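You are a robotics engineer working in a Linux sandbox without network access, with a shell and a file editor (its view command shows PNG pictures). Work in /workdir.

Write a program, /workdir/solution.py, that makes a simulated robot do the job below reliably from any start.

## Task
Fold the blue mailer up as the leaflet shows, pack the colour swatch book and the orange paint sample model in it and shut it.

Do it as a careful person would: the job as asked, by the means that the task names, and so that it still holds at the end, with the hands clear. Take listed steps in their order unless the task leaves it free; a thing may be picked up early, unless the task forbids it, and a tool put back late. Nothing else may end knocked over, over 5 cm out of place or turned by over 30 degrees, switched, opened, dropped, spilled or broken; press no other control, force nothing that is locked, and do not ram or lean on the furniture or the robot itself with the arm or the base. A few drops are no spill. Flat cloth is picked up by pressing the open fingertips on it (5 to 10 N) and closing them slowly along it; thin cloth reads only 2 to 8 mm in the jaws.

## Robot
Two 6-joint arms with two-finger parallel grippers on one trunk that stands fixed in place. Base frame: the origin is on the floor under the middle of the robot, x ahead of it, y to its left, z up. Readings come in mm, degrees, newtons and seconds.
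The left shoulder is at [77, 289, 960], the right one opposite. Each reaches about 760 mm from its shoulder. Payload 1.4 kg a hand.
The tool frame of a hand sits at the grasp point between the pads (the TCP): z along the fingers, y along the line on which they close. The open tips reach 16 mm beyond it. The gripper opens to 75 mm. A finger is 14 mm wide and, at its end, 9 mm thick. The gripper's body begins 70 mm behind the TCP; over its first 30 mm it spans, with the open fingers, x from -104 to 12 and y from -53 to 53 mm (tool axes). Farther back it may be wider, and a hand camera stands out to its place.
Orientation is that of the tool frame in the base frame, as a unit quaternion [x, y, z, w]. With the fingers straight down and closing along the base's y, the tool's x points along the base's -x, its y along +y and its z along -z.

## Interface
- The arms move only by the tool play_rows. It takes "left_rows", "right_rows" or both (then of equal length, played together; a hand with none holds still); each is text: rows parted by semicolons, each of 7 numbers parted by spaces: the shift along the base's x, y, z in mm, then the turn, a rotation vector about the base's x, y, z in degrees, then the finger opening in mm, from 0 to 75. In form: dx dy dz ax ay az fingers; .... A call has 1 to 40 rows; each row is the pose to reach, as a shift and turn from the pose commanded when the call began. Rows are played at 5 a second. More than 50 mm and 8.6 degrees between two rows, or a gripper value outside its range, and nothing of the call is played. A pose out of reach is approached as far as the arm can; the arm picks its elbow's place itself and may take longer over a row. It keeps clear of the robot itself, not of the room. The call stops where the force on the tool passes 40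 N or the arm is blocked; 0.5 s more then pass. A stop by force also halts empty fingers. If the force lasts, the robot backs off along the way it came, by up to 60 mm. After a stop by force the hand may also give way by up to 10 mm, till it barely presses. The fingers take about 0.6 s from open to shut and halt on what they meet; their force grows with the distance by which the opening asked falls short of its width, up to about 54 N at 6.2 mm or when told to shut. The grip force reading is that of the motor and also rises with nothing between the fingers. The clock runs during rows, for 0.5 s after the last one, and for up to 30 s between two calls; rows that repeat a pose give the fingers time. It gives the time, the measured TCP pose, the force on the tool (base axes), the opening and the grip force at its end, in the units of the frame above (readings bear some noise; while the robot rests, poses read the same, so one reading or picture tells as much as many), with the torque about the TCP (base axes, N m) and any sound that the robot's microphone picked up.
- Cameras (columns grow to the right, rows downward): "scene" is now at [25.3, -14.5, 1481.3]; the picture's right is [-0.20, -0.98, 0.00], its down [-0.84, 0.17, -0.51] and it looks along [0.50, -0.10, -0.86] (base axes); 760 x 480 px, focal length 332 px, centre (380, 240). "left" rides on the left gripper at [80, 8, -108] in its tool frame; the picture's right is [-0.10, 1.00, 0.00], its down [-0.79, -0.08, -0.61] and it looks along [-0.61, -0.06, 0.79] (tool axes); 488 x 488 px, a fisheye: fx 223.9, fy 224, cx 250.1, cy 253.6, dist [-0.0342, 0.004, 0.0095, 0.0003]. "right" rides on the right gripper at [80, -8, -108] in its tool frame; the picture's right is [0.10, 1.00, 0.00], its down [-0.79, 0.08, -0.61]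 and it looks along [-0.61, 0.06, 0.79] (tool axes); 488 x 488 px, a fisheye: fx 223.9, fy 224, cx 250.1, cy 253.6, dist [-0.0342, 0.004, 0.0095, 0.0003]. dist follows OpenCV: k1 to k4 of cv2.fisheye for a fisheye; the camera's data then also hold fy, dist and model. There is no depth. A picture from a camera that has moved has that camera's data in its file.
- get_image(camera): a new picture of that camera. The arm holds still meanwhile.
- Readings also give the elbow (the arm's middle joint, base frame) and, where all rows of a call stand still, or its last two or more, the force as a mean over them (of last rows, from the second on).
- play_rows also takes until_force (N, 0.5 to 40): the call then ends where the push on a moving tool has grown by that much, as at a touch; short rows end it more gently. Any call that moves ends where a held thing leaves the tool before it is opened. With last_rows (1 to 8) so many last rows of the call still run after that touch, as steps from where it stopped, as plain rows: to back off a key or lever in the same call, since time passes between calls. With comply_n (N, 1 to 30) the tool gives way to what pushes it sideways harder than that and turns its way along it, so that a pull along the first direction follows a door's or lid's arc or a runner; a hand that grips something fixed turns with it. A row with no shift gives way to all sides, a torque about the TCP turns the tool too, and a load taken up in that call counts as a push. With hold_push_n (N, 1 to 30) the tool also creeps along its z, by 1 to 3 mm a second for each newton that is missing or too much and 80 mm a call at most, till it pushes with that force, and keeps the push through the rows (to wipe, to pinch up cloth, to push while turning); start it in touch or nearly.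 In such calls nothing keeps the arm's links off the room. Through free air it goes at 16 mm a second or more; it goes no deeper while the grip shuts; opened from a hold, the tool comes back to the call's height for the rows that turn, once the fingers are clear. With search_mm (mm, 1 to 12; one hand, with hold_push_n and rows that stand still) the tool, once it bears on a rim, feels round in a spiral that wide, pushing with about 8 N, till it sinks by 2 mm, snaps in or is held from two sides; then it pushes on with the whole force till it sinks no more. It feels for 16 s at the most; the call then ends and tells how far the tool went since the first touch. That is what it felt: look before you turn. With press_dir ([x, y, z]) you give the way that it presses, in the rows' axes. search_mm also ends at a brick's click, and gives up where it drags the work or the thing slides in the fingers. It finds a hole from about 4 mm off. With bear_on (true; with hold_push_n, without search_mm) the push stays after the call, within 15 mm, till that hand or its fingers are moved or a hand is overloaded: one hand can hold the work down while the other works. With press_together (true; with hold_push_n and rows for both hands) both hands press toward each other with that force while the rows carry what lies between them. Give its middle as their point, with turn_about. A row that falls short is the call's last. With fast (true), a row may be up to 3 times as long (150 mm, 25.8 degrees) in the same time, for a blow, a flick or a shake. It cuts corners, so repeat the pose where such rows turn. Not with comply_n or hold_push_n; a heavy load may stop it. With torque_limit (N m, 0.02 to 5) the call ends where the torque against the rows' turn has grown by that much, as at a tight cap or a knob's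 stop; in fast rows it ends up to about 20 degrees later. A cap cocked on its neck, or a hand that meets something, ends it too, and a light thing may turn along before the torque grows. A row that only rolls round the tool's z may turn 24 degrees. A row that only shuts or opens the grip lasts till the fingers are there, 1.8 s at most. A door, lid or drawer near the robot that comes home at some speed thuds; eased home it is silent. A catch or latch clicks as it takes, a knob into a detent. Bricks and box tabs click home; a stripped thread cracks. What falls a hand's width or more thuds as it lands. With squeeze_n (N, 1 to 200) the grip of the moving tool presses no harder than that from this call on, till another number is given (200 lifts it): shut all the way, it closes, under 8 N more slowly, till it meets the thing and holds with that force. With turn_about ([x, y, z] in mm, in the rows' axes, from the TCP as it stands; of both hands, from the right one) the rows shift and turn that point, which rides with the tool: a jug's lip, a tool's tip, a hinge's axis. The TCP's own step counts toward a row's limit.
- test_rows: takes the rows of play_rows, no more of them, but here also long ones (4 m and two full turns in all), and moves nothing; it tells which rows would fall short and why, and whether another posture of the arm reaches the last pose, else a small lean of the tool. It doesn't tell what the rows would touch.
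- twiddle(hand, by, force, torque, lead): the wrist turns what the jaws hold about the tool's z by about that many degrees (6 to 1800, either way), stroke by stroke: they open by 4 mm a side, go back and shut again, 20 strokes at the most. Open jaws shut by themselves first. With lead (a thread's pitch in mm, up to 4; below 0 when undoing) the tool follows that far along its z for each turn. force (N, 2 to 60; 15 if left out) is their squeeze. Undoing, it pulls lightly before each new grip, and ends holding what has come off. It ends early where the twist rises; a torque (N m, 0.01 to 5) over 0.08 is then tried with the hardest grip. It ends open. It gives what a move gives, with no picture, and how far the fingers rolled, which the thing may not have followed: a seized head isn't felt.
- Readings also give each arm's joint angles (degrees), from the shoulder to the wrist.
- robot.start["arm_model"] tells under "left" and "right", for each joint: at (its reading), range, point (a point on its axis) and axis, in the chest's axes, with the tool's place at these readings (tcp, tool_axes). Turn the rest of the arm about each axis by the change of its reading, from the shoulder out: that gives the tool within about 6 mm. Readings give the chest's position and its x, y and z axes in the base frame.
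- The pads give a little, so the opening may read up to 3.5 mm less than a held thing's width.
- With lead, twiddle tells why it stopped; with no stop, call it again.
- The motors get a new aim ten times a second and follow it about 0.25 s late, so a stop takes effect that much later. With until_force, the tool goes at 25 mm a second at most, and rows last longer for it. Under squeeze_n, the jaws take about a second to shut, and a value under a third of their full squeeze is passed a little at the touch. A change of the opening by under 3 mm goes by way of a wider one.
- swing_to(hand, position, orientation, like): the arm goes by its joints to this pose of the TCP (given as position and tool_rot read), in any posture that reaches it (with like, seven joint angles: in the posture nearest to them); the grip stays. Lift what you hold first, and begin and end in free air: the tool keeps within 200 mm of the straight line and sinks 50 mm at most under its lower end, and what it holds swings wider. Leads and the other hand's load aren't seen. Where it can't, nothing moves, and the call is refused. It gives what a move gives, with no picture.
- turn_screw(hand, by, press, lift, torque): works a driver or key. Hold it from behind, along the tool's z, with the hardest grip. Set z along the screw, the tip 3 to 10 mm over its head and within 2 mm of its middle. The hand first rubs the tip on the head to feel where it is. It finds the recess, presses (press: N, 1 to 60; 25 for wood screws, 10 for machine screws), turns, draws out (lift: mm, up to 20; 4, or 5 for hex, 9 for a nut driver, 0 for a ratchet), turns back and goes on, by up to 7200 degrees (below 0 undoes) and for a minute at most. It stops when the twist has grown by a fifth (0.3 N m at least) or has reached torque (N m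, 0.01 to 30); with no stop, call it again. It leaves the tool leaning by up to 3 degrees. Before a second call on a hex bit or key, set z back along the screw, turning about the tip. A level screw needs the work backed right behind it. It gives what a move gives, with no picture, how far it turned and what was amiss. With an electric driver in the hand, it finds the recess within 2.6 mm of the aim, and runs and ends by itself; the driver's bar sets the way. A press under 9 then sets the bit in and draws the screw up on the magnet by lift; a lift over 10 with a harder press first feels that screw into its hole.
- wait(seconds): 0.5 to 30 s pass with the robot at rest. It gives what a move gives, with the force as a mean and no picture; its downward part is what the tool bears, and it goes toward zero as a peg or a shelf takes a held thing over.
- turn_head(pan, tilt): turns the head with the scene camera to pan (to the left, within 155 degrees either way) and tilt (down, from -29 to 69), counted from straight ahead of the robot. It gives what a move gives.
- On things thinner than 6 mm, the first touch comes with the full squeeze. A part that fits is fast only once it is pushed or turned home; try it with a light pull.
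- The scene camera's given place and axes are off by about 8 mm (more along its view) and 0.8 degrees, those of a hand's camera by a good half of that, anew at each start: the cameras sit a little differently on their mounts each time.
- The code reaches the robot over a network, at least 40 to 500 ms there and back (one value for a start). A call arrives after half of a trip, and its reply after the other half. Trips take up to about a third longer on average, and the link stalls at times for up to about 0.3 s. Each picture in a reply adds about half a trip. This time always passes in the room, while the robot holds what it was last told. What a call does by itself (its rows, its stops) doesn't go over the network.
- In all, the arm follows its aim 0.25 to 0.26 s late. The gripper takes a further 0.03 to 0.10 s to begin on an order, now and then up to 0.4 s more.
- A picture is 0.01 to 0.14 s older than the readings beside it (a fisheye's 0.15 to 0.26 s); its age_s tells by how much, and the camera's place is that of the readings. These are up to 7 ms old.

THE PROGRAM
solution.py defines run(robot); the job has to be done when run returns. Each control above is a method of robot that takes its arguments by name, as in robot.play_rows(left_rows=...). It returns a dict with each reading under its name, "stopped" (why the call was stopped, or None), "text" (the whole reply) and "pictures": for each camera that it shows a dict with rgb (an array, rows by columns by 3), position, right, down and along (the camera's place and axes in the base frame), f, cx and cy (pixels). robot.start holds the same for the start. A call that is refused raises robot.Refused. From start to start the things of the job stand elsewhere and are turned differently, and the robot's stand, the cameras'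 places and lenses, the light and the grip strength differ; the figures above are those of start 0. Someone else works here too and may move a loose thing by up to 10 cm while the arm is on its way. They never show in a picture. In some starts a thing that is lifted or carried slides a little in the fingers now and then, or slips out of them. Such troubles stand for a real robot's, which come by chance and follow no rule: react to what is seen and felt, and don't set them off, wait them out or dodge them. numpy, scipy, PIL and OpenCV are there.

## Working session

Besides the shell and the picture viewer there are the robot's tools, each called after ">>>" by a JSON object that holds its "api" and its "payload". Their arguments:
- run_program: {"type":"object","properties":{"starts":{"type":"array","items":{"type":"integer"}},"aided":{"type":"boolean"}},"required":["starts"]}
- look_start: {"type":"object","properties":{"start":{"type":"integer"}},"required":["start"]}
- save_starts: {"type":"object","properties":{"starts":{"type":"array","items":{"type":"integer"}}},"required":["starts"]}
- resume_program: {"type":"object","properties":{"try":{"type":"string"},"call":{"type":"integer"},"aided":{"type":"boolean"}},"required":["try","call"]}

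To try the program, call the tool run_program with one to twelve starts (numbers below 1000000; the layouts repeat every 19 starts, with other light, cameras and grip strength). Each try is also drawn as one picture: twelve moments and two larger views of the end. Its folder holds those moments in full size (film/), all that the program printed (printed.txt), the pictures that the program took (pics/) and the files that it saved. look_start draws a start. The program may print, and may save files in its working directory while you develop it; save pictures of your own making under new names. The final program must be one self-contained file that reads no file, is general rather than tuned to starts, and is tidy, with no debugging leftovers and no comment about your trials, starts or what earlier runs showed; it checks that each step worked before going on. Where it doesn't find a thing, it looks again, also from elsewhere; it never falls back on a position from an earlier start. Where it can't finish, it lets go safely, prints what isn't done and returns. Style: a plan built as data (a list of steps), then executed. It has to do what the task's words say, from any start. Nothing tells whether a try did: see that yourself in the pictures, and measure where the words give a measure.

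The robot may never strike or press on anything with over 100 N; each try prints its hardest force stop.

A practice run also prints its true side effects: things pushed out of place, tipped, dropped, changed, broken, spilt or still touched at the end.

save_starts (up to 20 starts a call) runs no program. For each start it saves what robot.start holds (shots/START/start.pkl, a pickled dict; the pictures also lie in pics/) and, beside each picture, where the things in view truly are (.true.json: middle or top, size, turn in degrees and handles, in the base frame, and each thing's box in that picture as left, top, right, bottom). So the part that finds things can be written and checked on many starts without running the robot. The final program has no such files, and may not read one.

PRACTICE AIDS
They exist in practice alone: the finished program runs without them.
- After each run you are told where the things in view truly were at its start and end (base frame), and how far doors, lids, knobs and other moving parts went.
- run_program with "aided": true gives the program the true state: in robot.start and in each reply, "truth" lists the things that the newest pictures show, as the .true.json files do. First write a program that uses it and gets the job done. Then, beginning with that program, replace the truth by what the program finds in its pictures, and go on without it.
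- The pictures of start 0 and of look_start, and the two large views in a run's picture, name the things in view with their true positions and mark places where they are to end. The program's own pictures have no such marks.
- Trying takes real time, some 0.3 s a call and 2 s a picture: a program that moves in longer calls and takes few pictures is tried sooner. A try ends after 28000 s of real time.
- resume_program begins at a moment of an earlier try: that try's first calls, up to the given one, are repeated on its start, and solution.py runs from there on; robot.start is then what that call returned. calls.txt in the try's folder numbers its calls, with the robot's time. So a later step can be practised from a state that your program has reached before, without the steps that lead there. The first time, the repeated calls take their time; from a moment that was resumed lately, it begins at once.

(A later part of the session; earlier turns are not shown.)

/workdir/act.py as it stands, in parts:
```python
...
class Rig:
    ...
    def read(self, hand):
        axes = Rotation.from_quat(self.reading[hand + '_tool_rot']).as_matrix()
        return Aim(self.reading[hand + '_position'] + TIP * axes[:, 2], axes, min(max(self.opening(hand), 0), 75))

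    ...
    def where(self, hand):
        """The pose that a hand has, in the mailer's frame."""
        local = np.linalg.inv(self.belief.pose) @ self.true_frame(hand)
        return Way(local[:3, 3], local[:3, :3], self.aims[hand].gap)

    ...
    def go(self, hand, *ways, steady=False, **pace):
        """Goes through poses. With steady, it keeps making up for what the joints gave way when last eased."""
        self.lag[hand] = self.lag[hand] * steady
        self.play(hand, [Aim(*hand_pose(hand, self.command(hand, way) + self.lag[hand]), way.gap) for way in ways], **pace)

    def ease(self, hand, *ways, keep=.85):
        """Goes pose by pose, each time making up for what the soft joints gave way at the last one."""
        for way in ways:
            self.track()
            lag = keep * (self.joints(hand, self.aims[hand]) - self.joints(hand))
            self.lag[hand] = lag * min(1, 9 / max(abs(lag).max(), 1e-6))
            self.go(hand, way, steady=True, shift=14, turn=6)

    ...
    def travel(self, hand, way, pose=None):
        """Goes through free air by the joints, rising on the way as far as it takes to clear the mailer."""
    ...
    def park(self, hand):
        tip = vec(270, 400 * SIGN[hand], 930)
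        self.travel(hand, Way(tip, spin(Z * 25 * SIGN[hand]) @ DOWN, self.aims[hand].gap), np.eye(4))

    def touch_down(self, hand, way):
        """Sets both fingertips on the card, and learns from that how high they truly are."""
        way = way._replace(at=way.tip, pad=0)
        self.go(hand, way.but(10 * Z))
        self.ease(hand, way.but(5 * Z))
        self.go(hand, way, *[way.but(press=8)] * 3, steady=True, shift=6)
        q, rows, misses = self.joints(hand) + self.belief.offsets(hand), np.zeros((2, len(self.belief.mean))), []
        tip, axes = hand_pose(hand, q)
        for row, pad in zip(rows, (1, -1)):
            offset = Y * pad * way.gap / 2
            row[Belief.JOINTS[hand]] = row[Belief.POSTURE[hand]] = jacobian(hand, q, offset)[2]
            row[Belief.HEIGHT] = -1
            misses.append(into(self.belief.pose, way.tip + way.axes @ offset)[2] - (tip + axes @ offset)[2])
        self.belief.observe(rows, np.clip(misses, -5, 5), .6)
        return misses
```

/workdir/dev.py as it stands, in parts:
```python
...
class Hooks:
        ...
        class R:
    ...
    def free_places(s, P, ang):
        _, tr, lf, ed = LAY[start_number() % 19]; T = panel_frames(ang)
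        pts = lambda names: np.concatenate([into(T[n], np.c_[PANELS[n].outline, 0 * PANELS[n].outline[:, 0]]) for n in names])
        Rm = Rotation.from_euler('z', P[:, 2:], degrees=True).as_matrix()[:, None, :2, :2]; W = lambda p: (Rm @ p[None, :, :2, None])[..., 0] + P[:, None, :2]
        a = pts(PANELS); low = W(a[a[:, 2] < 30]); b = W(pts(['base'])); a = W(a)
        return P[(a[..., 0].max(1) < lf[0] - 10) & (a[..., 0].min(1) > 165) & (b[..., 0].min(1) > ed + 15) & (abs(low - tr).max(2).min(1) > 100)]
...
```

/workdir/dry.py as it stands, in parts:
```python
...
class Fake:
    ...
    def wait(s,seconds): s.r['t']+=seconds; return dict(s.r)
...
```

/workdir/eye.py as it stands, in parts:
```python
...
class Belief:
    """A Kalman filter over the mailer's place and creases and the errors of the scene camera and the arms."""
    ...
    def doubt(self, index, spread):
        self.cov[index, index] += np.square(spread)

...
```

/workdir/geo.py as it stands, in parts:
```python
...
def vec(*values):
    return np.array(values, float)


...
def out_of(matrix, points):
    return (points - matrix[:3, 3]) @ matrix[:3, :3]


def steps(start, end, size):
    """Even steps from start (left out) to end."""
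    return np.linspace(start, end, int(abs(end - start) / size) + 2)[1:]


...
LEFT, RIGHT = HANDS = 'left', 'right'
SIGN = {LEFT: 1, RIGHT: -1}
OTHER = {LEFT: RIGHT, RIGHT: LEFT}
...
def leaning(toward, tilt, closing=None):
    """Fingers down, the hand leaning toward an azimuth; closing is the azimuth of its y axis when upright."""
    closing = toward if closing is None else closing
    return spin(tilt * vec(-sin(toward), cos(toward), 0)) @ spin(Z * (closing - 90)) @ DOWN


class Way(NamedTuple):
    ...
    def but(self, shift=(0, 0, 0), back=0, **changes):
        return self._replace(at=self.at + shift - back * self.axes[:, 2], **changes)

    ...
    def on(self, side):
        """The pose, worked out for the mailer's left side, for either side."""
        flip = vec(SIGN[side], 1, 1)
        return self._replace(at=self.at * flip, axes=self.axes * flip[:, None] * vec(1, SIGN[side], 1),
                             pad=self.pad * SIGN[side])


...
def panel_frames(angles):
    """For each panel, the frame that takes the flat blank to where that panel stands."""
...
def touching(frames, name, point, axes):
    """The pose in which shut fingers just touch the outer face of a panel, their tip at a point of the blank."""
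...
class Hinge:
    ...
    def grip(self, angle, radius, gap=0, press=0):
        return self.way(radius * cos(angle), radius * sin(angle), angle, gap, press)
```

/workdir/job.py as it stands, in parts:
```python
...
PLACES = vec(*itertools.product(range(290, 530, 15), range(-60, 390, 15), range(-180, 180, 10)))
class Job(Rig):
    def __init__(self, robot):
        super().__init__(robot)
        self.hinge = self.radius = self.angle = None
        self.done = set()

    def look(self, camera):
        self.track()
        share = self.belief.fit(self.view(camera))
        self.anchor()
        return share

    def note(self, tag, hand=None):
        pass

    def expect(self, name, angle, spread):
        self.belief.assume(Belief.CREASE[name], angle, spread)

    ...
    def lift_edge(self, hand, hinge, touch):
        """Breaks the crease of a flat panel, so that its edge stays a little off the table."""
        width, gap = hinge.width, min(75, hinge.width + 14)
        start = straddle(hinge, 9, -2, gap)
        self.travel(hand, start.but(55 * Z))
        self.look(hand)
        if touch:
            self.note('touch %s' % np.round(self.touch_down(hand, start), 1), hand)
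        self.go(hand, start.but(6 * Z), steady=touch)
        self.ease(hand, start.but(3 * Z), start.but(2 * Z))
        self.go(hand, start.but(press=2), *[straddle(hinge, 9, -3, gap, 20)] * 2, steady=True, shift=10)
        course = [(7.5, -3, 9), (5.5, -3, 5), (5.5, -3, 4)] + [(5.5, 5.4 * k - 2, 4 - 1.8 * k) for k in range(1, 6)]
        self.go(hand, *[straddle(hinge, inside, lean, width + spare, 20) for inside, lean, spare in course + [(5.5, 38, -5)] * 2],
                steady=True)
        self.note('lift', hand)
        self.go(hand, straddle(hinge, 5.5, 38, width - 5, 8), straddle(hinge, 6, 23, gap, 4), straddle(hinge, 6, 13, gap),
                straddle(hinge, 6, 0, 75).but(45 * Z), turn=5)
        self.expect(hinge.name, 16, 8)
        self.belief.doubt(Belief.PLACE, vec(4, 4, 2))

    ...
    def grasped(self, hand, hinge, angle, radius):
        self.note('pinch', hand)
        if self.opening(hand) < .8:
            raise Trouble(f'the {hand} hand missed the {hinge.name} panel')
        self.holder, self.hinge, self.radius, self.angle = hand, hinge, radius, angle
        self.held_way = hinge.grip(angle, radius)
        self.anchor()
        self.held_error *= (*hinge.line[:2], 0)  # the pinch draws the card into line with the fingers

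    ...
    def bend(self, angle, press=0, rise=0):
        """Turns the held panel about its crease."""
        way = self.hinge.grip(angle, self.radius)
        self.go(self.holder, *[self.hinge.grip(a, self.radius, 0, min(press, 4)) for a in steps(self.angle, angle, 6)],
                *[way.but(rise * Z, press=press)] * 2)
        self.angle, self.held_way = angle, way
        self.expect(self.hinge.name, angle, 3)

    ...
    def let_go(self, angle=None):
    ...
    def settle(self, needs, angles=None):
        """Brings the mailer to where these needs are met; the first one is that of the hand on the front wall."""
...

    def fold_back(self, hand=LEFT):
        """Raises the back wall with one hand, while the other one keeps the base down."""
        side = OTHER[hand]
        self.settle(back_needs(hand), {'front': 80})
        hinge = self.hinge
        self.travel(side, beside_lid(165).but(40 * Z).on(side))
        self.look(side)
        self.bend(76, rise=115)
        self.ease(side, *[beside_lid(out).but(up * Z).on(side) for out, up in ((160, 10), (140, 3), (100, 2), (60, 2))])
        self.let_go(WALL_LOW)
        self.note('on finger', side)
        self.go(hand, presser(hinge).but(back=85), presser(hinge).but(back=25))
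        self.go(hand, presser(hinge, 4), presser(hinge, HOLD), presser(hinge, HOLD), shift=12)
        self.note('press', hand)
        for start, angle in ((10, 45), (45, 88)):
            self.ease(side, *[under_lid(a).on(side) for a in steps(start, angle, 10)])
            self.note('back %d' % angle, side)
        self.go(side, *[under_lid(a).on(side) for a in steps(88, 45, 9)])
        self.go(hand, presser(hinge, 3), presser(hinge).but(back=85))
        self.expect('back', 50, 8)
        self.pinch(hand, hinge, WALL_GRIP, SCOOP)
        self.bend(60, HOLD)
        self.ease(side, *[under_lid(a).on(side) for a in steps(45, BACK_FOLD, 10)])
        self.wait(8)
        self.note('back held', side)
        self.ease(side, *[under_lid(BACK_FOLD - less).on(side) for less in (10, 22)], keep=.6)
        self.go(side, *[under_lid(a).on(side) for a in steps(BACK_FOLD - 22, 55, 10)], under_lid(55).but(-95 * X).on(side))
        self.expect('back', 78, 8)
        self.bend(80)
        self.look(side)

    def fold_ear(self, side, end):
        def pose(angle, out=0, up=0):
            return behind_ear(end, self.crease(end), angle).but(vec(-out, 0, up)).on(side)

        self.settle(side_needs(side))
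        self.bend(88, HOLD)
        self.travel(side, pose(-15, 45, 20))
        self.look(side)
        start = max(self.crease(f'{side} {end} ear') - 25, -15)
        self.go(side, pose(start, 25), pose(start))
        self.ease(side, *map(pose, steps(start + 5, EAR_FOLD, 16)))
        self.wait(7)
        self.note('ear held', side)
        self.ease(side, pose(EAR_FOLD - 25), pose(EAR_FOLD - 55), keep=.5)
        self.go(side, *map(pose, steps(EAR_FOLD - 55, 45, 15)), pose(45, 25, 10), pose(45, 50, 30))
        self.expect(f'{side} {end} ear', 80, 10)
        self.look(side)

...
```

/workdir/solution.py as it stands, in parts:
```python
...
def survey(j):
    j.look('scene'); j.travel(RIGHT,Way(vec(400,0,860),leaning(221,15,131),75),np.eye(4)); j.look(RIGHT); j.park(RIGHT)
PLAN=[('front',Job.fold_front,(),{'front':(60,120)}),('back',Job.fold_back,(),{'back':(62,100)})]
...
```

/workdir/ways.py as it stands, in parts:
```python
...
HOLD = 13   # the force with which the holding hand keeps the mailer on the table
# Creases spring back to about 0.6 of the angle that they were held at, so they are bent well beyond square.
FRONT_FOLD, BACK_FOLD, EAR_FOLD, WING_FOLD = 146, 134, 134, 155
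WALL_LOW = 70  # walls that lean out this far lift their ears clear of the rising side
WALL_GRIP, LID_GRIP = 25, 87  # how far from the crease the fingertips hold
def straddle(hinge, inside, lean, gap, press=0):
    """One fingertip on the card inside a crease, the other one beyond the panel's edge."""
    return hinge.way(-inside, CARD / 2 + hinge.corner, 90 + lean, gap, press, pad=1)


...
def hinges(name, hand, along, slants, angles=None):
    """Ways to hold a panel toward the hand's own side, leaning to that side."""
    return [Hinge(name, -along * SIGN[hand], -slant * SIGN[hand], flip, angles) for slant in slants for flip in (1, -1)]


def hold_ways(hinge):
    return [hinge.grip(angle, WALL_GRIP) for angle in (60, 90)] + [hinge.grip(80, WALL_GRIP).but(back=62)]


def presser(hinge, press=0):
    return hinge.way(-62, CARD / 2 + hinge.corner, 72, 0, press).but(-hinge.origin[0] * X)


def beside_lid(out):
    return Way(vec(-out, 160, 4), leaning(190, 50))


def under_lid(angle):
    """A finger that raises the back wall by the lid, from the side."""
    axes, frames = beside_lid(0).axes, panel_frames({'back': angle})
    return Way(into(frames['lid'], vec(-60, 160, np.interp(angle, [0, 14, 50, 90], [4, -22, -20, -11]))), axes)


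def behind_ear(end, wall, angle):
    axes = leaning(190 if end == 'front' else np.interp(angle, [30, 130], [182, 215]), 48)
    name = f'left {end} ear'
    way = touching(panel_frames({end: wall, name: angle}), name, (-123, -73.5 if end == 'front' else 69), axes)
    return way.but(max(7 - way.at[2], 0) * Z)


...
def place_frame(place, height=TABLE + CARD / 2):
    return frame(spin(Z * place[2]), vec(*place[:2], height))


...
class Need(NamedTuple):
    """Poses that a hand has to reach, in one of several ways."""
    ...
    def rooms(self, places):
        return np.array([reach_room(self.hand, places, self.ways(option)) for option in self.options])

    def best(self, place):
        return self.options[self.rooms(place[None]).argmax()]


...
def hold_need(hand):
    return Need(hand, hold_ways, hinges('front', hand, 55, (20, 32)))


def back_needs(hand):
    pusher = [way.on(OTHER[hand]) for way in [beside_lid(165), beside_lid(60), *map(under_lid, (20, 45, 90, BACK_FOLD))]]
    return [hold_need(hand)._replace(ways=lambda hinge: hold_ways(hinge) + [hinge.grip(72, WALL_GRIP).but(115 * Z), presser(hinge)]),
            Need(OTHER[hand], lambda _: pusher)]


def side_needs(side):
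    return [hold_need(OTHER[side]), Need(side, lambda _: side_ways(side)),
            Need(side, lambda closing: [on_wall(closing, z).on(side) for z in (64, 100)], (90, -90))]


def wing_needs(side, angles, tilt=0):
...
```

```bash
cd /workdir; ./lg 4
```

```text
/workdir/runs/026_start19
FAILED Trouble('right hand out of reach, approached as far as the arm can: row 21 (row 21: the arm would meet the other arm; short by 28.0 mm and 2.0 degrees)') ['whole:11', 'survey:4', 'tra
2 END err[0 -0 y0] | 
t 5.9
/workdir/runs/026_start25
6 look left 0.99 [-8.2 -0.1 -1.6]
9 touch [1.4 1.3] l[-56 -81 1] F[0 1 10] op75 err[0 0 y0] | 
14 lift l[-63 -78 17] F[-2 -5 18] op57 err[-0 -2 y0] | F=42
23 lift l[-63 -75 16] F[-1 -5 19] op56 err[-1 -3 y0] | F=61
31 scoop 24 l[-54 -75 26] F[0 -2 2] op40 err[1 1 y-0] | F=28
32 pinch l[-55 -73 30] F[0 -0 1] op2 err[2 8 y-1] | F=44
33 station [470. 120. -40.] 17 from [477.9 113.9 -75.5] err[6 10 y-0] z1 t1 | F=80
36 over l[-56 -18 29] F[-1 -1 3] op2 err[7 -3 y-1] z4 t4 | F=140 B=4 lfe=-7 rfe=-7
38 == front err[8 -4 y-1] z2 t1 | F=80 B=-0 lfe=-1 rfe=-1
38 station [ 455. 120. -110.] 24 from [476.7 122.1 -40.5] err[8 -4 y-1] z2 t1 | 
44 look left 0.88 [ 3.1 3.6 -1.7]
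45 pinch l[-57 -56 28] F[-0 0 0] op3 err[1 1 y-0] | 
47 look right 0.92 [4.7 0.9 4.4]
54 on finger r[85 150 8] F[1 -3 1] op0 err[-12 8 y7] | F=76
56 press l[-7 -2 -2] F[-2 -1 14] op0 err[-12 8 y7] | F=71
60 back 45 r[61 142 61] F[-2 3 0] op0 err[-13 10 y9] | 
65 back 88 r[60 66 108] F[-2 1 -0] op0 err[-13 10 y9] | 
70 pinch l[-56 -60 25] F[-0 -0 0] op2 err[0 1 y0] | 
TROUBLE back a pose is out of the right arm's reach ['fold_back:227', 'ease:129']
77 AFTER err[0 0 y0] | F=66
78 == back err[0 0 y0] | 
81 pinch l[-56 -61 23] F[0 -0 0] op2 err[0 1 y0] | 
81 station [ 455. 135. -110.] 26 from [475.9 139.1 -96.2] err[0 1 y0] | 
91 on finger r[79 143 10] F[3 -2 1] op0 err[-25 2 y5] | F=76
93 press l[-9 3 -2] F[-2 -2 14] op0 err[-25 3 y5] | 
97 back 45 r[61 142 62] F[-3 3 -1] op0 err[-25 4 y6] | 
102 back 88 r[60 65 108] F[-3 5 -2] op0 err[-25 4 y6] | 
106 look left 0.90 [1.5 3.5 1.6]
107 pinch l[-55 -57 28] F[0 -1 1] op3 err[-0 1 y1] | 
TROUBLE back a pose is out of the right arm's reach ['fold_back:227', 'ease:129']
114 AFTER err[0 0 y-0] | F=66
115 == back err[0 0 y-0] | 
FAILED Trouble('gave up back') ['whole:22']
115 END err[0 0 y-0] | F=66
t 228.6
/workdir/runs/026_start37
3 look right 0.98 [ 0.8 -4.6 -5.6]
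6 look left 0.99 [-9. 5.7 -2.1]
9 touch [2.9 2.5] l[-55 -81 -1] F[-0 -1 7] op75 err[0 0 y0] | 
14 STOP stopped in row 11 (left hand): the held thing left the tool; the commanded 
15 lift l[-63 -78 12] F[1 -3 20] op54 err[-0 2 y0] z1 t1 | F=11
24 lift l[-61 -69 10] F[-3 -2 18] op55 err[1 -3 y-2] | 
33 STOP stopped in row 6 (left hand): the force on the tool passed its limit at 40 
TROUBLE front stopped in row 6 (left hand): the force on the tool passed i ['fold_front:197', 'take:118']
38 AFTER err[-0 -0 y0] | F=9
39 == front err[-0 -0 y0] | 
46 lift l[-63 -75 12] F[-2 -5 18] op58 err[-0 -1 y0] | F=24
50 look left 0.93 [-1.6 5.4 0.6]
54 scoop 24 l[-55 -76 20] F[1 0 -1] op40 err[-0 0 y-1] | 
55 pinch l[-55 -73 28] F[-0 -1 1] op4 err[1 13 y-2] | F=39
56 station [455. 135. -20.] 27 from [457.8 132.8 -65.4] err[6 11 y-1] | F=79
59 over l[-53 -21 27] F[-2 -0 4] op2 err[8 -20 y-1] z4 t4 | F=140 B=4 lfe=-8 rfe=-8
61 == front err[4 -19 y-1] z4 t2 | F=83 B=-0 lfe=-1 rfe=-1
61 station [ 455. 135. -110.] 26 from [457.5 142. -21.1] err[4 -19 y-1] z4 t2 | 
66 look left 0.94 [12.7 3.3 -4.4]
67 pinch l[-52 -58 23] F[0 -0 0] op2 err[0 0 y-0] | F=75
69 look right 0.97 [1.3 4.6 6. ]
76 on finger r[84 150 10] F[3 -3 1] op0 err[-23 -4 y7] | F=79
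78 press l[-5 -2 -7] F[-2 -2 14] op0 err[-22 -2 y7] | 
82 back 45 r[59 143 64] F[-2 2 -1] op0 err[-24 -0 y9] | 
87 back 88 r[61 66 108] F[-0 0 -1] op0 err[-24 -0 y9] | 
92 pinch l[-54 -60 21] F[-1 1 1] op2 err[-1 0 y0] | F=74
TROUBLE back a pose is out of the right arm's reach ['fold_back:227', 'ease:129']
99 AFTER err[0 0 y0] | F=66
100 == back err[0 0 y0] | 
103 pinch l[-52 -63 21] F[-0 -0 1] op3 err[-1 2 y0] | 
103 station [ 455. 165. -110.] 22 from [461.7 163.4 -95.1] err[-1 2 y0] | 
113 on finger r[78 149 10] F[2 -2 2] op0 err[-26 3 y7] | F=79
115 press l[-6 2 -8] F[-0 -1 13] op0 err[-25 4 y8] | 
119 back 45 r[62 140 60] F[-4 6 -2] op0 err[-27 5 y8] | 
124 back 88 r[62 68 107] F[-2 3 -0] op0 err[-27 5 y8] | 
128 look left 0.92 [0.1 1.3 3.7]
129 pinch l[-53 -58 23] F[-0 -0 1] op2 err[0 1 y-0] | 
TROUBLE back a pose is out of the right arm's reach ['fold_back:227', 'ease:129']
136 AFTER err[-0 0 y0] | F=66
137 == back err[-0 0 y0] | 
FAILED Trouble('gave up back') ['whole:22']
137 END err[-0 0 y0] | F=66
t 259.1
/workdir/runs/026_start61
3 look right 0.98 [ 6.2 -1.5 -6.7]
9 touch [-0.1 -0.6] l[-55 -81 0] F[-1 -1 10] op75 err[-0 -0 y0] | 
14 lift l[-55 -74 22] F[-1 -3 20] op57 err[0 -1 y0] | F=43
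22 scoop 19 l[-56 -94 18] F[-1 -14 14] op40 err[-0 0 y-0] | F=17
23 pinch l[-56 -76 30] F[-0 -1 0] op4 err[3 13 y-1] z1 t1 | F=35
24 station [455. 180. -20.] 18 from [451. 177. -65.8] err[3 17 y-0] | F=70
27 over l[-55 -14 34] F[-2 -0 4] op2 err[3 1 y1] z3 t2 | F=141 lfe=-10 rfe=-10
29 == front err[3 -5 y-0] z1 t1 | F=81 lfe=-1 rfe=-1
29 station [ 440. 180. -110.] 23 from [460.7 186.3 -20.7] err[3 -5 y-0] z1 t1 | 
35 pinch l[-55 -55 26] F[0 -0 1] op2 err[-0 -0 y0] | 
37 look right 0.97 [2.5 1.2 4.9]
44 on finger r[85 147 9] F[2 -3 1] op0 err[-25 -1 y7] | 
46 press l[-7 1 1] F[-2 -3 15] op0 err[-25 -1 y7] | F=77
50 back 45 r[60 144 63] F[-4 3 -2] op0 err[-26 0 y9] | 
55 back 88 r[59 68 107] F[-1 1 -1] op0 err[-26 0 y9] | 
60 pinch l[-56 -56 27] F[-0 -0 2] op2 err[-0 1 y0] | 
TROUBLE back a pose is out of the right arm's reach ['fold_back:227', 'ease:129']
67 AFTER err[0 -0 y-0] | F=67
68 == back err[0 -0 y-0] | 
71 pinch l[-56 -61 26] F[0 -1 1] op2 err[-0 1 y-0] | 
71 station [ 440. 225. -110.] 18 from [462. 220. -98.] err[-0 1 y-0] | 
81 on finger r[85 145 10] F[2 -2 2] op0 err[-26 1 y7] | F=79
83 press l[-6 1 2] F[-2 -1 16] op0 err[-26 2 y7] | F=75
TROUBLE back a pose is out of the right arm's reach ['fold_back:220', 'ease:129']
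89 AFTER err[-0 0 y0] | F=75
90 == back err[-0 0 y0] | 
FAILED Trouble('gave up back') ['whole:22']
90 END err[-0 0 y0] | F=75
t 183.1
14:14
```

```bash
cd /workdir; ls runs/026_start61 runs/026_start61/film runs/026_start61/pics | head -80; sed -n 34,48p runs/026_start61/calls.txt | cut -c1-150; python3 - <<'E'
import pickle,numpy as np
L=pickle.load(open('/workdir/runs/026_start61/log.pkl','rb'))
for i in range(36,47):
    c,k,r=L[i]
    T={t['name'].replace('blue mailer ',''):t for t in r.get('truth',[])}
    m=T.get('blue mailer')
    print(i+1,c,list(k)[:1],r.get('t'),np.round(r.get('right_position',[0])),np.round(r.get('right_force',[0])),np.round(r.get('left_position',[0])),m and (m['centre'],m['yaw'],m['tilt']),{n:T[n]['now'] for n in ('front wall','back wall','lid','right lid wing','tuck flap') if n in T})
E
```

```text
runs/026_start61:
calls.txt
film
film.png
log.pkl
log.txt
looks.pkl
pics
printed.txt
solution.py

runs/026_start61/film:
00_0s.png
01_11s.png
02_30s.png
03_47s.png
04_68s.png
05_97s.png
06_108s.png
07_128s.png
08_141s.png
09_167s.png
10_183s.png
11_184s.png

runs/026_start61/pics:
000_left.json
000_left.png
000_right.json
000_right.png
000_scene.json
000_scene.png
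001_scene.json
001_scene.png
004_right.json
004_right.png
008_left.json
008_left.png
021_left.json
021_left.png
023_left.json
023_left.png
038_scene.json
038_scene.png
045_left.json
045_left.png
049_right.json
049_right.png
076_left.json
076_left.png
079_scene.json
079_scene.png
085_scene.json
085_scene.png
086_scene.json
086_scene.png
088_left.json
088_left.png
093_right.json
093_right.png
105_scene.json
105_scene.png
111_scene.json
111_scene.png
112_scene.json
112_scene.png
113_scene.json
113_scene.png
34 81.9 s get_image
35 84.9 s play_rows
36 90.3 s play_rows
37 90.5 s get_image
38 92.8 s play_rows
39 94.2 s play_rows
40 95.3 s play_rows
41 96.6 s play_rows
42 98.1 s play_rows
43 100.2 s play_rows
44 102.4 s play_rows
45 104.0 s play_rows
46 106.5 s play_rows
47 108.0 s play_rows
48 109.1 s play_rows
37 get_image ['camera'] None [0] [0] [0] ([443.0, 174.0, 742.0], -110.0, 0) {'front wall': 78.9, 'back wall': -0.0, 'right lid wing': 0.0}
38 play_rows ['left_rows'] 92.8 [536. -44. 810.] [-0. -1.  1.] [402. 248. 892.] ([436.0, 173.0, 833.0], -111.0, 20) {'front wall': 56.8, 'back wall': -0.0, 'lid': 0.1, 'right lid wing': 0.0}
39 play_rows ['right_rows'] 94.2 [527. -38. 779.] [-3.  0.  1.] [403. 248. 892.] ([436.0, 173.0, 833.0], -111.0, 20) {'front wall': 56.8, 'back wall': -0.0, 'lid': 0.1, 'right lid wing': 0.0}
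40 play_rows ['right_rows'] 95.3 [530. -19. 768.] [-1. -1.  1.] [403. 248. 892.] ([436.0, 173.0, 833.0], -111.0, 20) {'front wall': 56.8, 'back wall': -0.0, 'lid': 0.1, 'right lid wing': 0.0, 'tuck flap': 0.0}
41 play_rows ['right_rows'] 96.6 [550.  12. 767.] [-4. -4.  2.] [406. 253. 891.] ([442.0, 182.0, 832.0], -109.0, 19) {'front wall': 57.3, 'back wall': -0.0, 'lid': 0.1, 'right lid wing': 0.2, 'tuck flap': 0.1}
42 play_rows ['right_rows'] 98.1 [580.  45. 769.] [-4. -9.  4.] [412. 266. 887.] ([457.0, 201.0, 828.0], -104.0, 17) {'front wall': 61.1, 'back wall': -0.0, 'lid': 0.1, 'right lid wing': 2.1, 'tuck flap': 0.1}
43 play_rows ['left_rows'] 100.2 [581.  45. 769.] [-3. -9.  4.] [407. 270. 782.] ([455.0, 201.0, 748.0], -104.0, 7) {'front wall': 78.9, 'back wall': 0.1, 'lid': 0.3, 'right lid wing': 5.7, 'tuck flap': 0.1}
44 play_rows ['left_rows'] 102.4 [565.  71. 771.] [-4. -2.  1.] [393. 296. 830.] ([460.0, 222.0, 742.0], -99.0, 0) {'front wall': 79.2, 'back wall': -0.1, 'lid': -0.0, 'right lid wing': 1.1}
45 play_rows ['left_rows'] 104.0 [565.  71. 771.] [-3. -1.  1.] [452. 209. 784.] ([460.0, 222.0, 742.0], -99.0, 0) {'front wall': 79.2, 'back wall': -0.1, 'lid': -0.0, 'right lid wing': 1.1}
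46 play_rows ['left_rows'] 106.5 [566.  71. 771.] [-3. -1.  2.] [451. 207. 757.] ([460.0, 222.0, 741.0], -99.0, 0) {'front wall': 76.7, 'back wall': 0.0, 'lid': 0.0, 'right lid wing': 1.1}
47 play_rows ['right_rows'] 108.0 [588.  90. 773.] [-7. -4.  3.] [453. 208. 757.] ([461.0, 222.0, 741.0], -97.0, 0) {'front wall': 76.7, 'back wall': 0.0, 'lid': 0.0, 'right lid wing': -0.0, 'tuck flap': 0.0}
```

View /workdir/runs/026_start61/film.png

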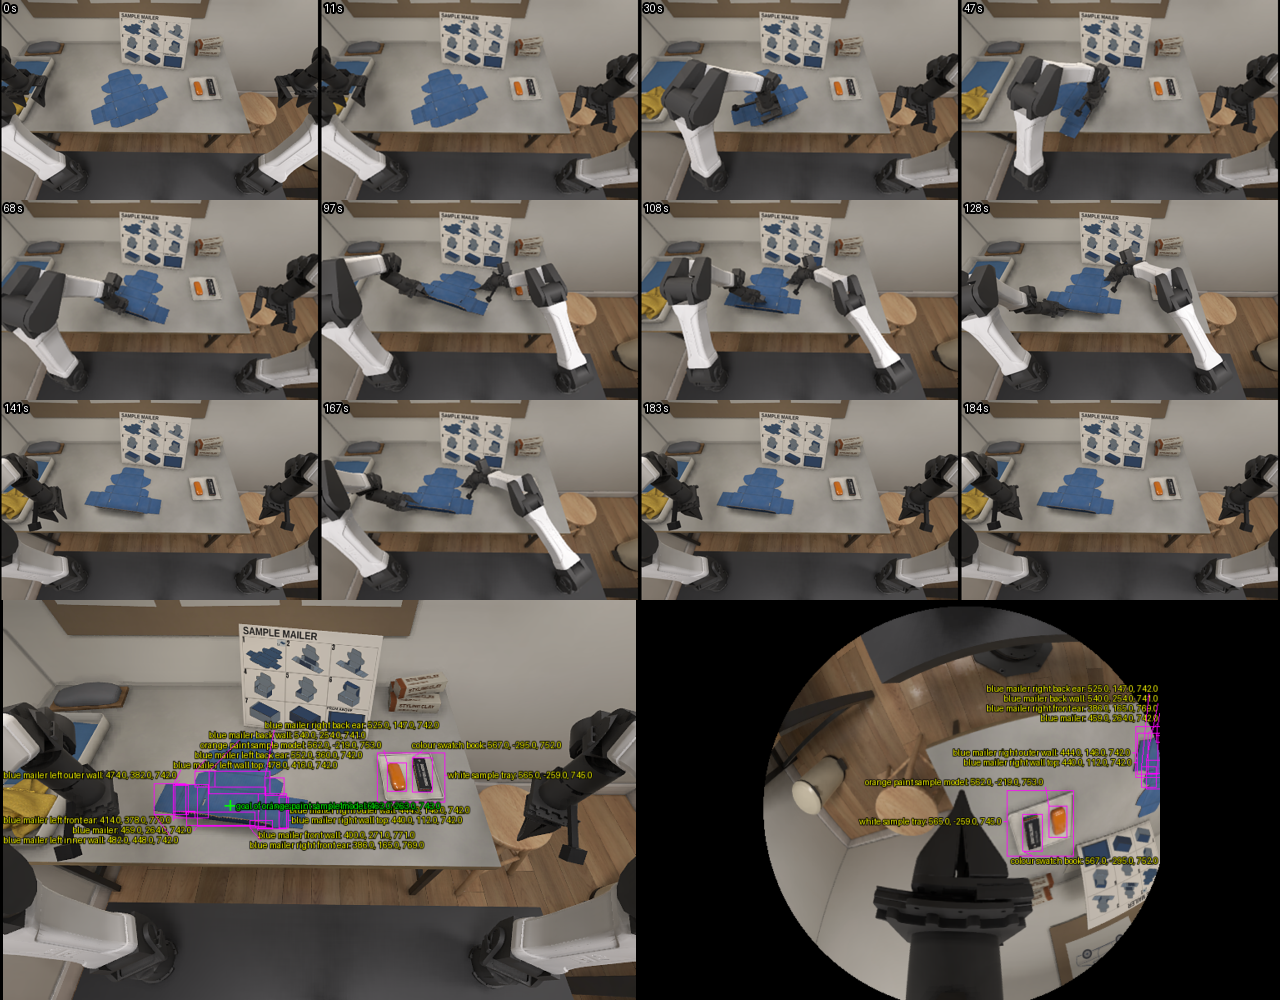

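```bash
cd /workdir
python3 - <<'E'
s=open('ways.py').read()
a=s.index("def presser("); b=s.index("def behind_ear(")
s=s[:a]+'''def presser(hinge, press=0):
    """Shut fingers that reach over the front wall and keep the base down."""
    return hinge.way(-32, CARD / 2 + hinge.corner, 57, 0, press).but(-.5 * hinge.origin[0] * X)


def under_flap(toward, angle):
    """A finger that raises the back wall, the lid and the flap as one, by the flap's edge."""
    point = (-48, np.interp(angle, [0, 90], [232, 214]))
    way = touching(panel_frames({'back': angle}), 'flap', point, leaning(toward, 50))
    return way.but(max(9 - way.at[2], 0) * Z)


'''+s[b:]
a=s.index("def back_needs("); b=s.index("def side_needs(")
s=s[:a]+'''def back_needs(hand):
    def pusher(toward):
        ways = [under_flap(toward, angle) for angle in (0, 45, 90, BACK_FOLD)]
        return [way.on(OTHER[hand]) for way in (*ways, ways[0].but(-50 * X + 30 * Z))]

    return [hold_need(hand)._replace(ways=lambda hinge: hold_ways(hinge) + [hinge.grip(45, WALL_GRIP).but(100 * Z)]),
            Need(hand, lambda hinge: [presser(hinge), presser(hinge).but(70 * Z)], hinges('front', hand, 55, (0, 15))),
            Need(OTHER[hand], pusher, (160, 175, 190))]


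'''+s[b:]
s=s.replace("FRONT_FOLD, BACK_FOLD, EAR_FOLD, WING_FOLD = 146, 134, 134, 155","FRONT_FOLD, BACK_FOLD, EAR_FOLD, WING_FOLD = 146, 132, 134, 155")
open('ways.py','w').write(s)
E
cat > st3.py <<'E'
from dev import *
P=PLACES
class J(Hooks,Job):
    def __init__(s): pass
j=J()
N={h:[n.rooms(P) for n in back_needs(h)] for h in HANDS}
for k in range(19):
    os.environ['ST']=str(k); F=j.free_places(P,{'front':75}); ok=(P[:,None]==F[None,:1]).all(2)[:,0]
    S={tuple(p) for p in F}; ok=np.array([tuple(p) in S for p in P]); out=''
    for h in HANDS:
        r=np.where(ok,np.min([x.max(0) for x in N[h]],0),-99); i=r.argmax(); out+=f' {h} {r[i]:.0f} {P[i]} {[(int(x[:,i].argmax()),round(x[:,i].max())) for x in N[h]]} n{(r>8).sum()}'
    print(k,out)
E
python3 st3.py
```

```text
0  left 30 [ 440.   30. -120.] [(1, 38), (3, 38), (2, 30)] n610 right 30 [440.  30. -60.] [(0, 34), (1, 42), (2, 30)] n377
1  left 20 [ 410.  180. -140.] [(1, 20), (3, 52), (0, 23)] n181 right 19 [410.  45. -40.] [(0, 19), (2, 50), (0, 23)] n103
2  left 22 [ 410.  150. -140.] [(1, 22), (3, 53), (0, 23)] n286 right 21 [395.  90. -50.] [(0, 29), (3, 34), (0, 21)] n149
3  left 20 [ 410.  270. -120.] [(1, 27), (3, 48), (2, 20)] n81 right 7 [365. 285. -60.] [(2, 7), (3, 16), (2, 12)] n0
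4  left 30 [ 440.   60. -120.] [(1, 38), (3, 43), (2, 30)] n245 right 29 [440.  60. -60.] [(1, 31), (1, 44), (2, 29)] n123
5  left 29 [ 440.   60. -130.] [(1, 29), (3, 54), (1, 30)] n504 right 26 [425.  45. -50.] [(0, 26), (2, 39), (1, 26)] n283
6  left 30 [ 440.   90. -120.] [(1, 37), (3, 48), (2, 30)] n59 right 27 [440.  90. -60.] [(3, 27), (1, 44), (2, 28)] n26
7  left 25 [ 410.  210. -130.] [(1, 26), (3, 51), (0, 25)] n245 right 19 [410. 195. -60.] [(2, 19), (3, 36), (2, 21)] n62
8  left 26 [ 425.  150. -130.] [(1, 29), (3, 55), (1, 26)] n287 right 27 [425. -60. -50.] [(0, 32), (2, 54), (0, 27)] n226
9  left 20 [ 410.  270. -120.] [(1, 27), (3, 48), (2, 20)] n86 right 8 [380. 270. -60.] [(2, 8), (3, 19), (2, 12)] n2
10  left 27 [ 440.  135. -130.] [(1, 27), (3, 56), (1, 30)] n324 right 25 [425. 120. -60.] [(2, 27), (3, 45), (2, 25)] n146
11  left 29 [ 440.  120. -120.] [(1, 36), (3, 51), (2, 29)] n240 right 25 [425. 120. -60.] [(2, 27), (3, 45), (2, 25)] n107
12  left 21 [ 455.  180. -130.] [(1, 21), (3, 52), (1, 28)] n26 right 1 [455. 180. -60.] [(2, 1), (3, 32), (2, 10)] n0
13  left 25 [ 410.  195. -130.] [(1, 27), (3, 51), (0, 25)] n195 right 16 [380. 165. -50.] [(3, 20), (3, 33), (1, 16)] n63
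14  left 23 [ 425.  225. -120.] [(1, 30), (3, 53), (2, 23)] n47 right 11 [410. 225. -60.] [(2, 11), (3, 28), (2, 16)] n1
15  left -5 [ 290.  330. -110.] [(3, -5), (3, -2), (2, 13)] n0 right -14 [290. 330. -70.] [(3, -13), (2, -14), (2, -3)] n0
16  left 26 [ 425.  135. -130.] [(1, 30), (3, 56), (0, 26)] n100 right 22 [410. 105. -50.] [(1, 25), (1, 37), (1, 22)] n42
17  left 23 [ 410.   45. -140.] [(1, 26), (3, 55), (0, 23)] n349 right 23 [410. -60. -40.] [(0, 26), (2, 55), (0, 23)] n236
18  left 30 [ 440.   90. -120.] [(1, 37), (3, 48), (2, 30)] n79 right 27 [440.  90. -60.] [(3, 27), (1, 44), (2, 28)] n24
```

```bash
cd /workdir; python3 - <<'E'
s=open('job.py').read()
a=s.index("    def fold_back("); b=s.index("    def fold_ear(")
s=s[:a]+'''    def fold_back(self, hand=LEFT):
        """Raises the back wall with one hand, while the other one keeps the base down."""
        def pose(angle):
            return under_flap(toward, angle).on(side)

        side, needs = OTHER[hand], back_needs(hand)
        self.settle(needs)
        hinge, toward = (need.best(self.belief.place) for need in needs[1:])
        outward = -SIGN[side] * X
        self.travel(side, pose(0).but(65 * outward + 35 * Z))
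        self.look(side)
        self.bend(76, rise=60)
        self.bend(45, rise=100)
        self.go(side, pose(0).but(50 * outward + 12 * Z), pose(0).but(8 * Z))
        self.ease(side, pose(0))
        self.note('lifted', side)
        self.bend(70, rise=70)
        self.let_go(WALL_LOW)
        self.note('on finger', side)
        self.travel(hand, presser(hinge).but(65 * Z))
        self.go(hand, presser(hinge).but(20 * Z))
        self.go(hand, presser(hinge, 4), presser(hinge, HOLD), presser(hinge, HOLD), shift=12)
        self.note('press', hand)
        for start, angle in ((10, 45), (45, 88), (88, 110), (110, BACK_FOLD)):
            self.ease(side, *map(pose, steps(start, angle, 10)))
            self.note('back %d' % angle, side)
        self.wait(8)
        self.note('back held', side)
        self.ease(side, pose(BACK_FOLD - 10), pose(BACK_FOLD - 22), keep=.6)
        self.go(side, *map(pose, steps(BACK_FOLD - 22, 50, 10)), pose(50).but(70 * outward))
        self.go(hand, presser(hinge, 3), presser(hinge).but(65 * Z))
        self.expect('back', 75, 8)
        self.belief.doubt(Belief.PLACE, vec(5, 5, 3))
        self.look(side)

'''+s[b:]
s=s.replace("""        self.go(self.holder, *[self.hinge.grip(a, self.radius, 0, min(press, 4)) for a in steps(self.angle, angle, 6)],
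                *[way.but(rise * Z, press=press)] * 2)
        self.angle, self.held_way = angle, way
""","""        course = steps(vec(self.angle, self.rise), vec(angle, rise), 6, 20)
        self.go(self.holder, *[self.hinge.grip(a, self.radius, 0, min(press, 4)).but(up * Z) for a, up in course],
                *[way.but(rise * Z, press=press)] * 2)
        self.angle, self.rise, self.held_way = angle, rise, way
""")
s=s.replace("self.hinge = self.radius = self.angle = None","self.hinge = self.radius = self.angle = self.rise = None")
s=s.replace("self.holder, self.hinge, self.radius, self.angle = hand, hinge, radius, angle","self.holder, self.hinge, self.radius, self.angle, self.rise = hand, hinge, radius, angle, 0")
s=s.replace("        self.bend(76, rise=60)\n","")
s=s.replace("        self.bend(70, rise=70)\n","")
open('job.py','w').write(s)
s=open('geo.py').read()
s=s.replace('''def steps(start, end, size):
    """Even steps from start (left out) to end."""
    return np.linspace(start, end, int(abs(end - start) / size) + 2)[1:]''','''def steps(start, end, *sizes):
    """Even steps from start (left out) to end."""
    return np.linspace(start, end, int(np.max(abs(end - start) / vec(*sizes))) + 2)[1:]''')
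open('geo.py','w').write(s)
s=open('solution.py').read()
s=s.replace("j.look('scene'); j.travel(RIGHT","j.park(LEFT); j.look('scene'); j.travel(RIGHT")
open('solution.py','w').write(s)
E
for k in 4 0 6 18; do V=1 timeout 100 python3 dry.py $k; done 2>&1 | cut -c1-170
python3 - <<'E'
import pickle,numpy as np,sys
sys.path.insert(0,'/workdir')
from dev import *
for run,idx in (('026_start37',(12,13,14,22,23,31,32,44,45)),('026_start25',(12,13,21,22)),('026_start61',(12,13))):
    L=pickle.load(open(f'/workdir/runs/{run}/log.pkl','rb')); print(run)
    for i in idx:
        c,k,r=L[i]; T={t['name'].replace('blue mailer ',''):t for t in r.get('truth',[])}; m=T['blue mailer']
        P=place_frame(vec(*m['centre'][:2],m['yaw'])); R=Rotation.from_quat(r['left_tool_rot']).as_matrix(); Rl=P[:3,:3].T@R
        print(i+1,len(k['left_rows'].split(';')),out_of(P,r['left_position']+16*R[:,2]),'z',np.round(Rl[:,2],2).tolist(),'y',np.round(Rl[:,1],2).tolist(),r['left_opening'],r['left_finger_force'],P[:3,:3].T@r['left_force'],T['front wall']['now'],np.round(r['left_joint angles']))
E
```

```text
  station [455. 180. -20.] 18 from [452. 178. -66.]
  station [ 395.  180. -110.] 18 from [455. 180. -20.]
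  station [425. 150. -90.] 17 from [ 395.1  180.  -109.9]
  station [440.   0. -90.] 14 from [425.1 150.  -89.9]
4 dry 318 calls 723 s
  station [473.  72. -33.] 31 from [473.  72. -33.]
  station [ 425.   75. -110.] 17 from [473.  72. -33.]
  station [425.  75. -90.] 20 from [ 425.    75.1 -110. ]
  station [440.   0. -90.] 14 from [425.   75.1 -89.9]
0 dry 318 calls 737 s
  station [470. 105. -40.] 17 from [481. 114. -77.]
  station [ 440.   90. -120.] 16 from [470. 105. -40.]
  station [ 455.  105. -100.] 20 from [ 439.8   90.1 -120.1]
  station [425. 105. -90.] 19 from [ 454.7  105.1 -100.2]
  station [440.   0. -90.] 14 from [424.8 105.  -90.1]
   lift_edge:73 3 left [ 14.  68.  55.  85.  60. -65.]
   lift_edge:76 3 left [ 14.  68.  55.  85.  60. -65.]
6 dry 320 calls 727 s
  station [455. 135. -20.] 26 from [461. 132. -63.]
  station [ 455.  135. -120.] 17 from [455. 135. -20.]
  station [ 455.  105. -100.] 20 from [ 455.2  135.  -119.9]
  station [425. 105. -90.] 19 from [455.2 105.  -99.8]
  station [440.   0. -90.] 14 from [425.  105.1 -89.7]
18 dry 320 calls 724 s
026_start37
13 7 [-43.9 -91.5  -0.4] z [0.06, 0.09, -0.99] y [0.02, 1.0, 0.09] 74.9 0.1 [ 1.8  0.7 18.6] 0.1 [ 35.  36.   0. 112.  27.  93. -30.]
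14 11 [-54.6 -88.6  17.1] z [-0.06, -0.59, -0.8] y [0.03, 0.8, -0.6] 56.2 0.1 [ 0.3 -0.5  0.7] 12.2 [ 21.  63.   0.  66.  79.  66. -51.]
15 2 [-54.2 -83.7   7.6] z [-0.05, -0.57, -0.82] y [0.04, 0.82, -0.57] 54.3 0.1 [ 1.1 -2.7 20.5] 11.4 [ 21.  63.   0.  68.  76.  67. -51.]
23 7 [-42.  -83.3   1. ] z [0.05, 0.1, -0.99] y [-0.01, 0.99, 0.1] 73.9 0.0 [ 0.5  4.5 22.4] 6.9 [ 33.  36.   0. 111.  27.  93. -32.]
24 11 [-50.7 -69.5   7. ] z [-0.03, -0.54, -0.84] y [0.0, 0.84, -0.54] 54.7 0.1 [-3.  -2.6 18.5] 9.8 [ 20.  64.   0.  64.  77.  69. -52.]
32 7 [-41.6 -79.3   1.6] z [0.06, 0.11, -0.99] y [0.03, 0.99, 0.11] 74.3 0.0 [-0.7  6.5 21.3] 6.3 [ 33.  36.   0. 112.  26.  93. -35.]
33 11 [-42.7 -77.6   4. ] z [0.05, 0.07, -1.0] y [0.03, 1.0, 0.07] 61.1 0.3 [1.  0.5 2.4] 0.8 [ 32.  37.   0. 109.  30.  92. -36.]
45 8 [-43.5 -88.8  -0.6] z [0.06, 0.1, -0.99] y [0.03, 0.99, 0.1] 75.0 0.0 [ 1.4 -0.1 20.6] 9.2 [ 34.  35.   0. 113.  26.  93. -34.]
46 11 [-53.  -76.9   8.8] z [-0.06, -0.57, -0.82] y [0.05, 0.82, -0.57] 57.5 0.0 [-2.4 -5.4 17.6] 23.8 [ 21.  64.   0.  65.  79.  69. -55.]
026_start25
13 10 [-50.5 -91.    0.4] z [0.29, 0.02, -0.96] y [0.08, 1.0, 0.05] 75.0 0.0 [ 0.4  3.3 17.8] 0.0 [ 26.  31.   0. 120.  18.  78. -55.]
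14 10 [-53.2 -73.8  13.5] z [0.23, -0.6, -0.77] y [0.09, 0.8, -0.59] 56.8 5.3 [-2.4 -4.8 17.5] 42.4 [ 16.  67.   0.  59.  83.  61. -70.]
22 10 [-50.7 -87.7   0.1] z [0.29, 0.02, -0.96] y [0.09, 0.99, 0.05] 74.2 0.1 [ 2.4  2.6 21.8] 16.7 [ 26.  32.   0. 119.  17.  78. -55.]
23 10 [-53.2 -68.6  12.9] z [0.24, -0.6, -0.77] y [0.1, 0.8, -0.59] 55.7 0.1 [-1.  -4.6 19.2] 61.4 [ 16.  67.   0.  59.  82.  60. -70.]
026_start61
13 7 [-54.5 -83.5  -1.8] z [0.01, 0.01, -1.0] y [0.02, 1.0, 0.01] 74.6 0.1 [ 0.3  3.1 18.7] 0.0 [ 26.  34.   0. 116.  29.  90. -42.]
14 10 [-56.5 -73.3  21. ] z [-0.02, -0.62, -0.78] y [0.02, 0.78, -0.62] 56.6 5.8 [-0.7 -3.3 20.2] 43.1 [ 13.  62.   0.  70.  81.  69. -61.]
```

```bash
cd /workdir; python3 - <<'E'
s=open('job.py').read()
a=s.index("        if touch:\n"); b=s.index("        course = [")
s=s[:a]+'''        self.go(hand, start.but(22 * Z))
        self.ease(hand, start.but(12 * Z))
        if touch:
            self.note('touch %s' % np.round(self.touch_down(hand, start), 1), hand)
            self.go(hand, start.but(8 * Z), steady=True)
        self.ease(hand, start.but(6 * Z), start.but(3 * Z))
        self.go(hand, start.but(press=2), *[straddle(hinge, 9.5, -3.5, gap, 20)] * 2, steady=True, shift=10)
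        self.note('pressed', hand)
'''+s[b:]
s=s.replace("course = [(7.5, -3, 9), (5.5, -3, 5), (5.5, -3, 4)]","course = [(7.5, -3.5, 9), (5.5, -3.5, 5), (5.5, -3.5, 3.5)]")
s=s.replace("(5.5, 5.4 * k - 2, 4 - 1.8 * k)","(5.5, 5.4 * k - 2, 3.5 - 1.7 * k)")
s=s.replace("course + [(5.5, 38, -5)] * 2]","course + [(5.5, 38, -5)] * 14]")
s=s.replace("start = straddle(hinge, 9, -2, gap)","start = straddle(hinge, 9.5, -2, gap)")
open('job.py','w').write(s)
s=open('act.py').read()
s=s.replace("""        self.go(hand, way.but(10 * Z))
        self.ease(hand, way.but(5 * Z))
""","""        self.ease(hand, way.but(5 * Z))
""")
open('act.py','w').write(s)
E
python3 dry.py 4
```

```text
4 dry 320 calls 730 s
```

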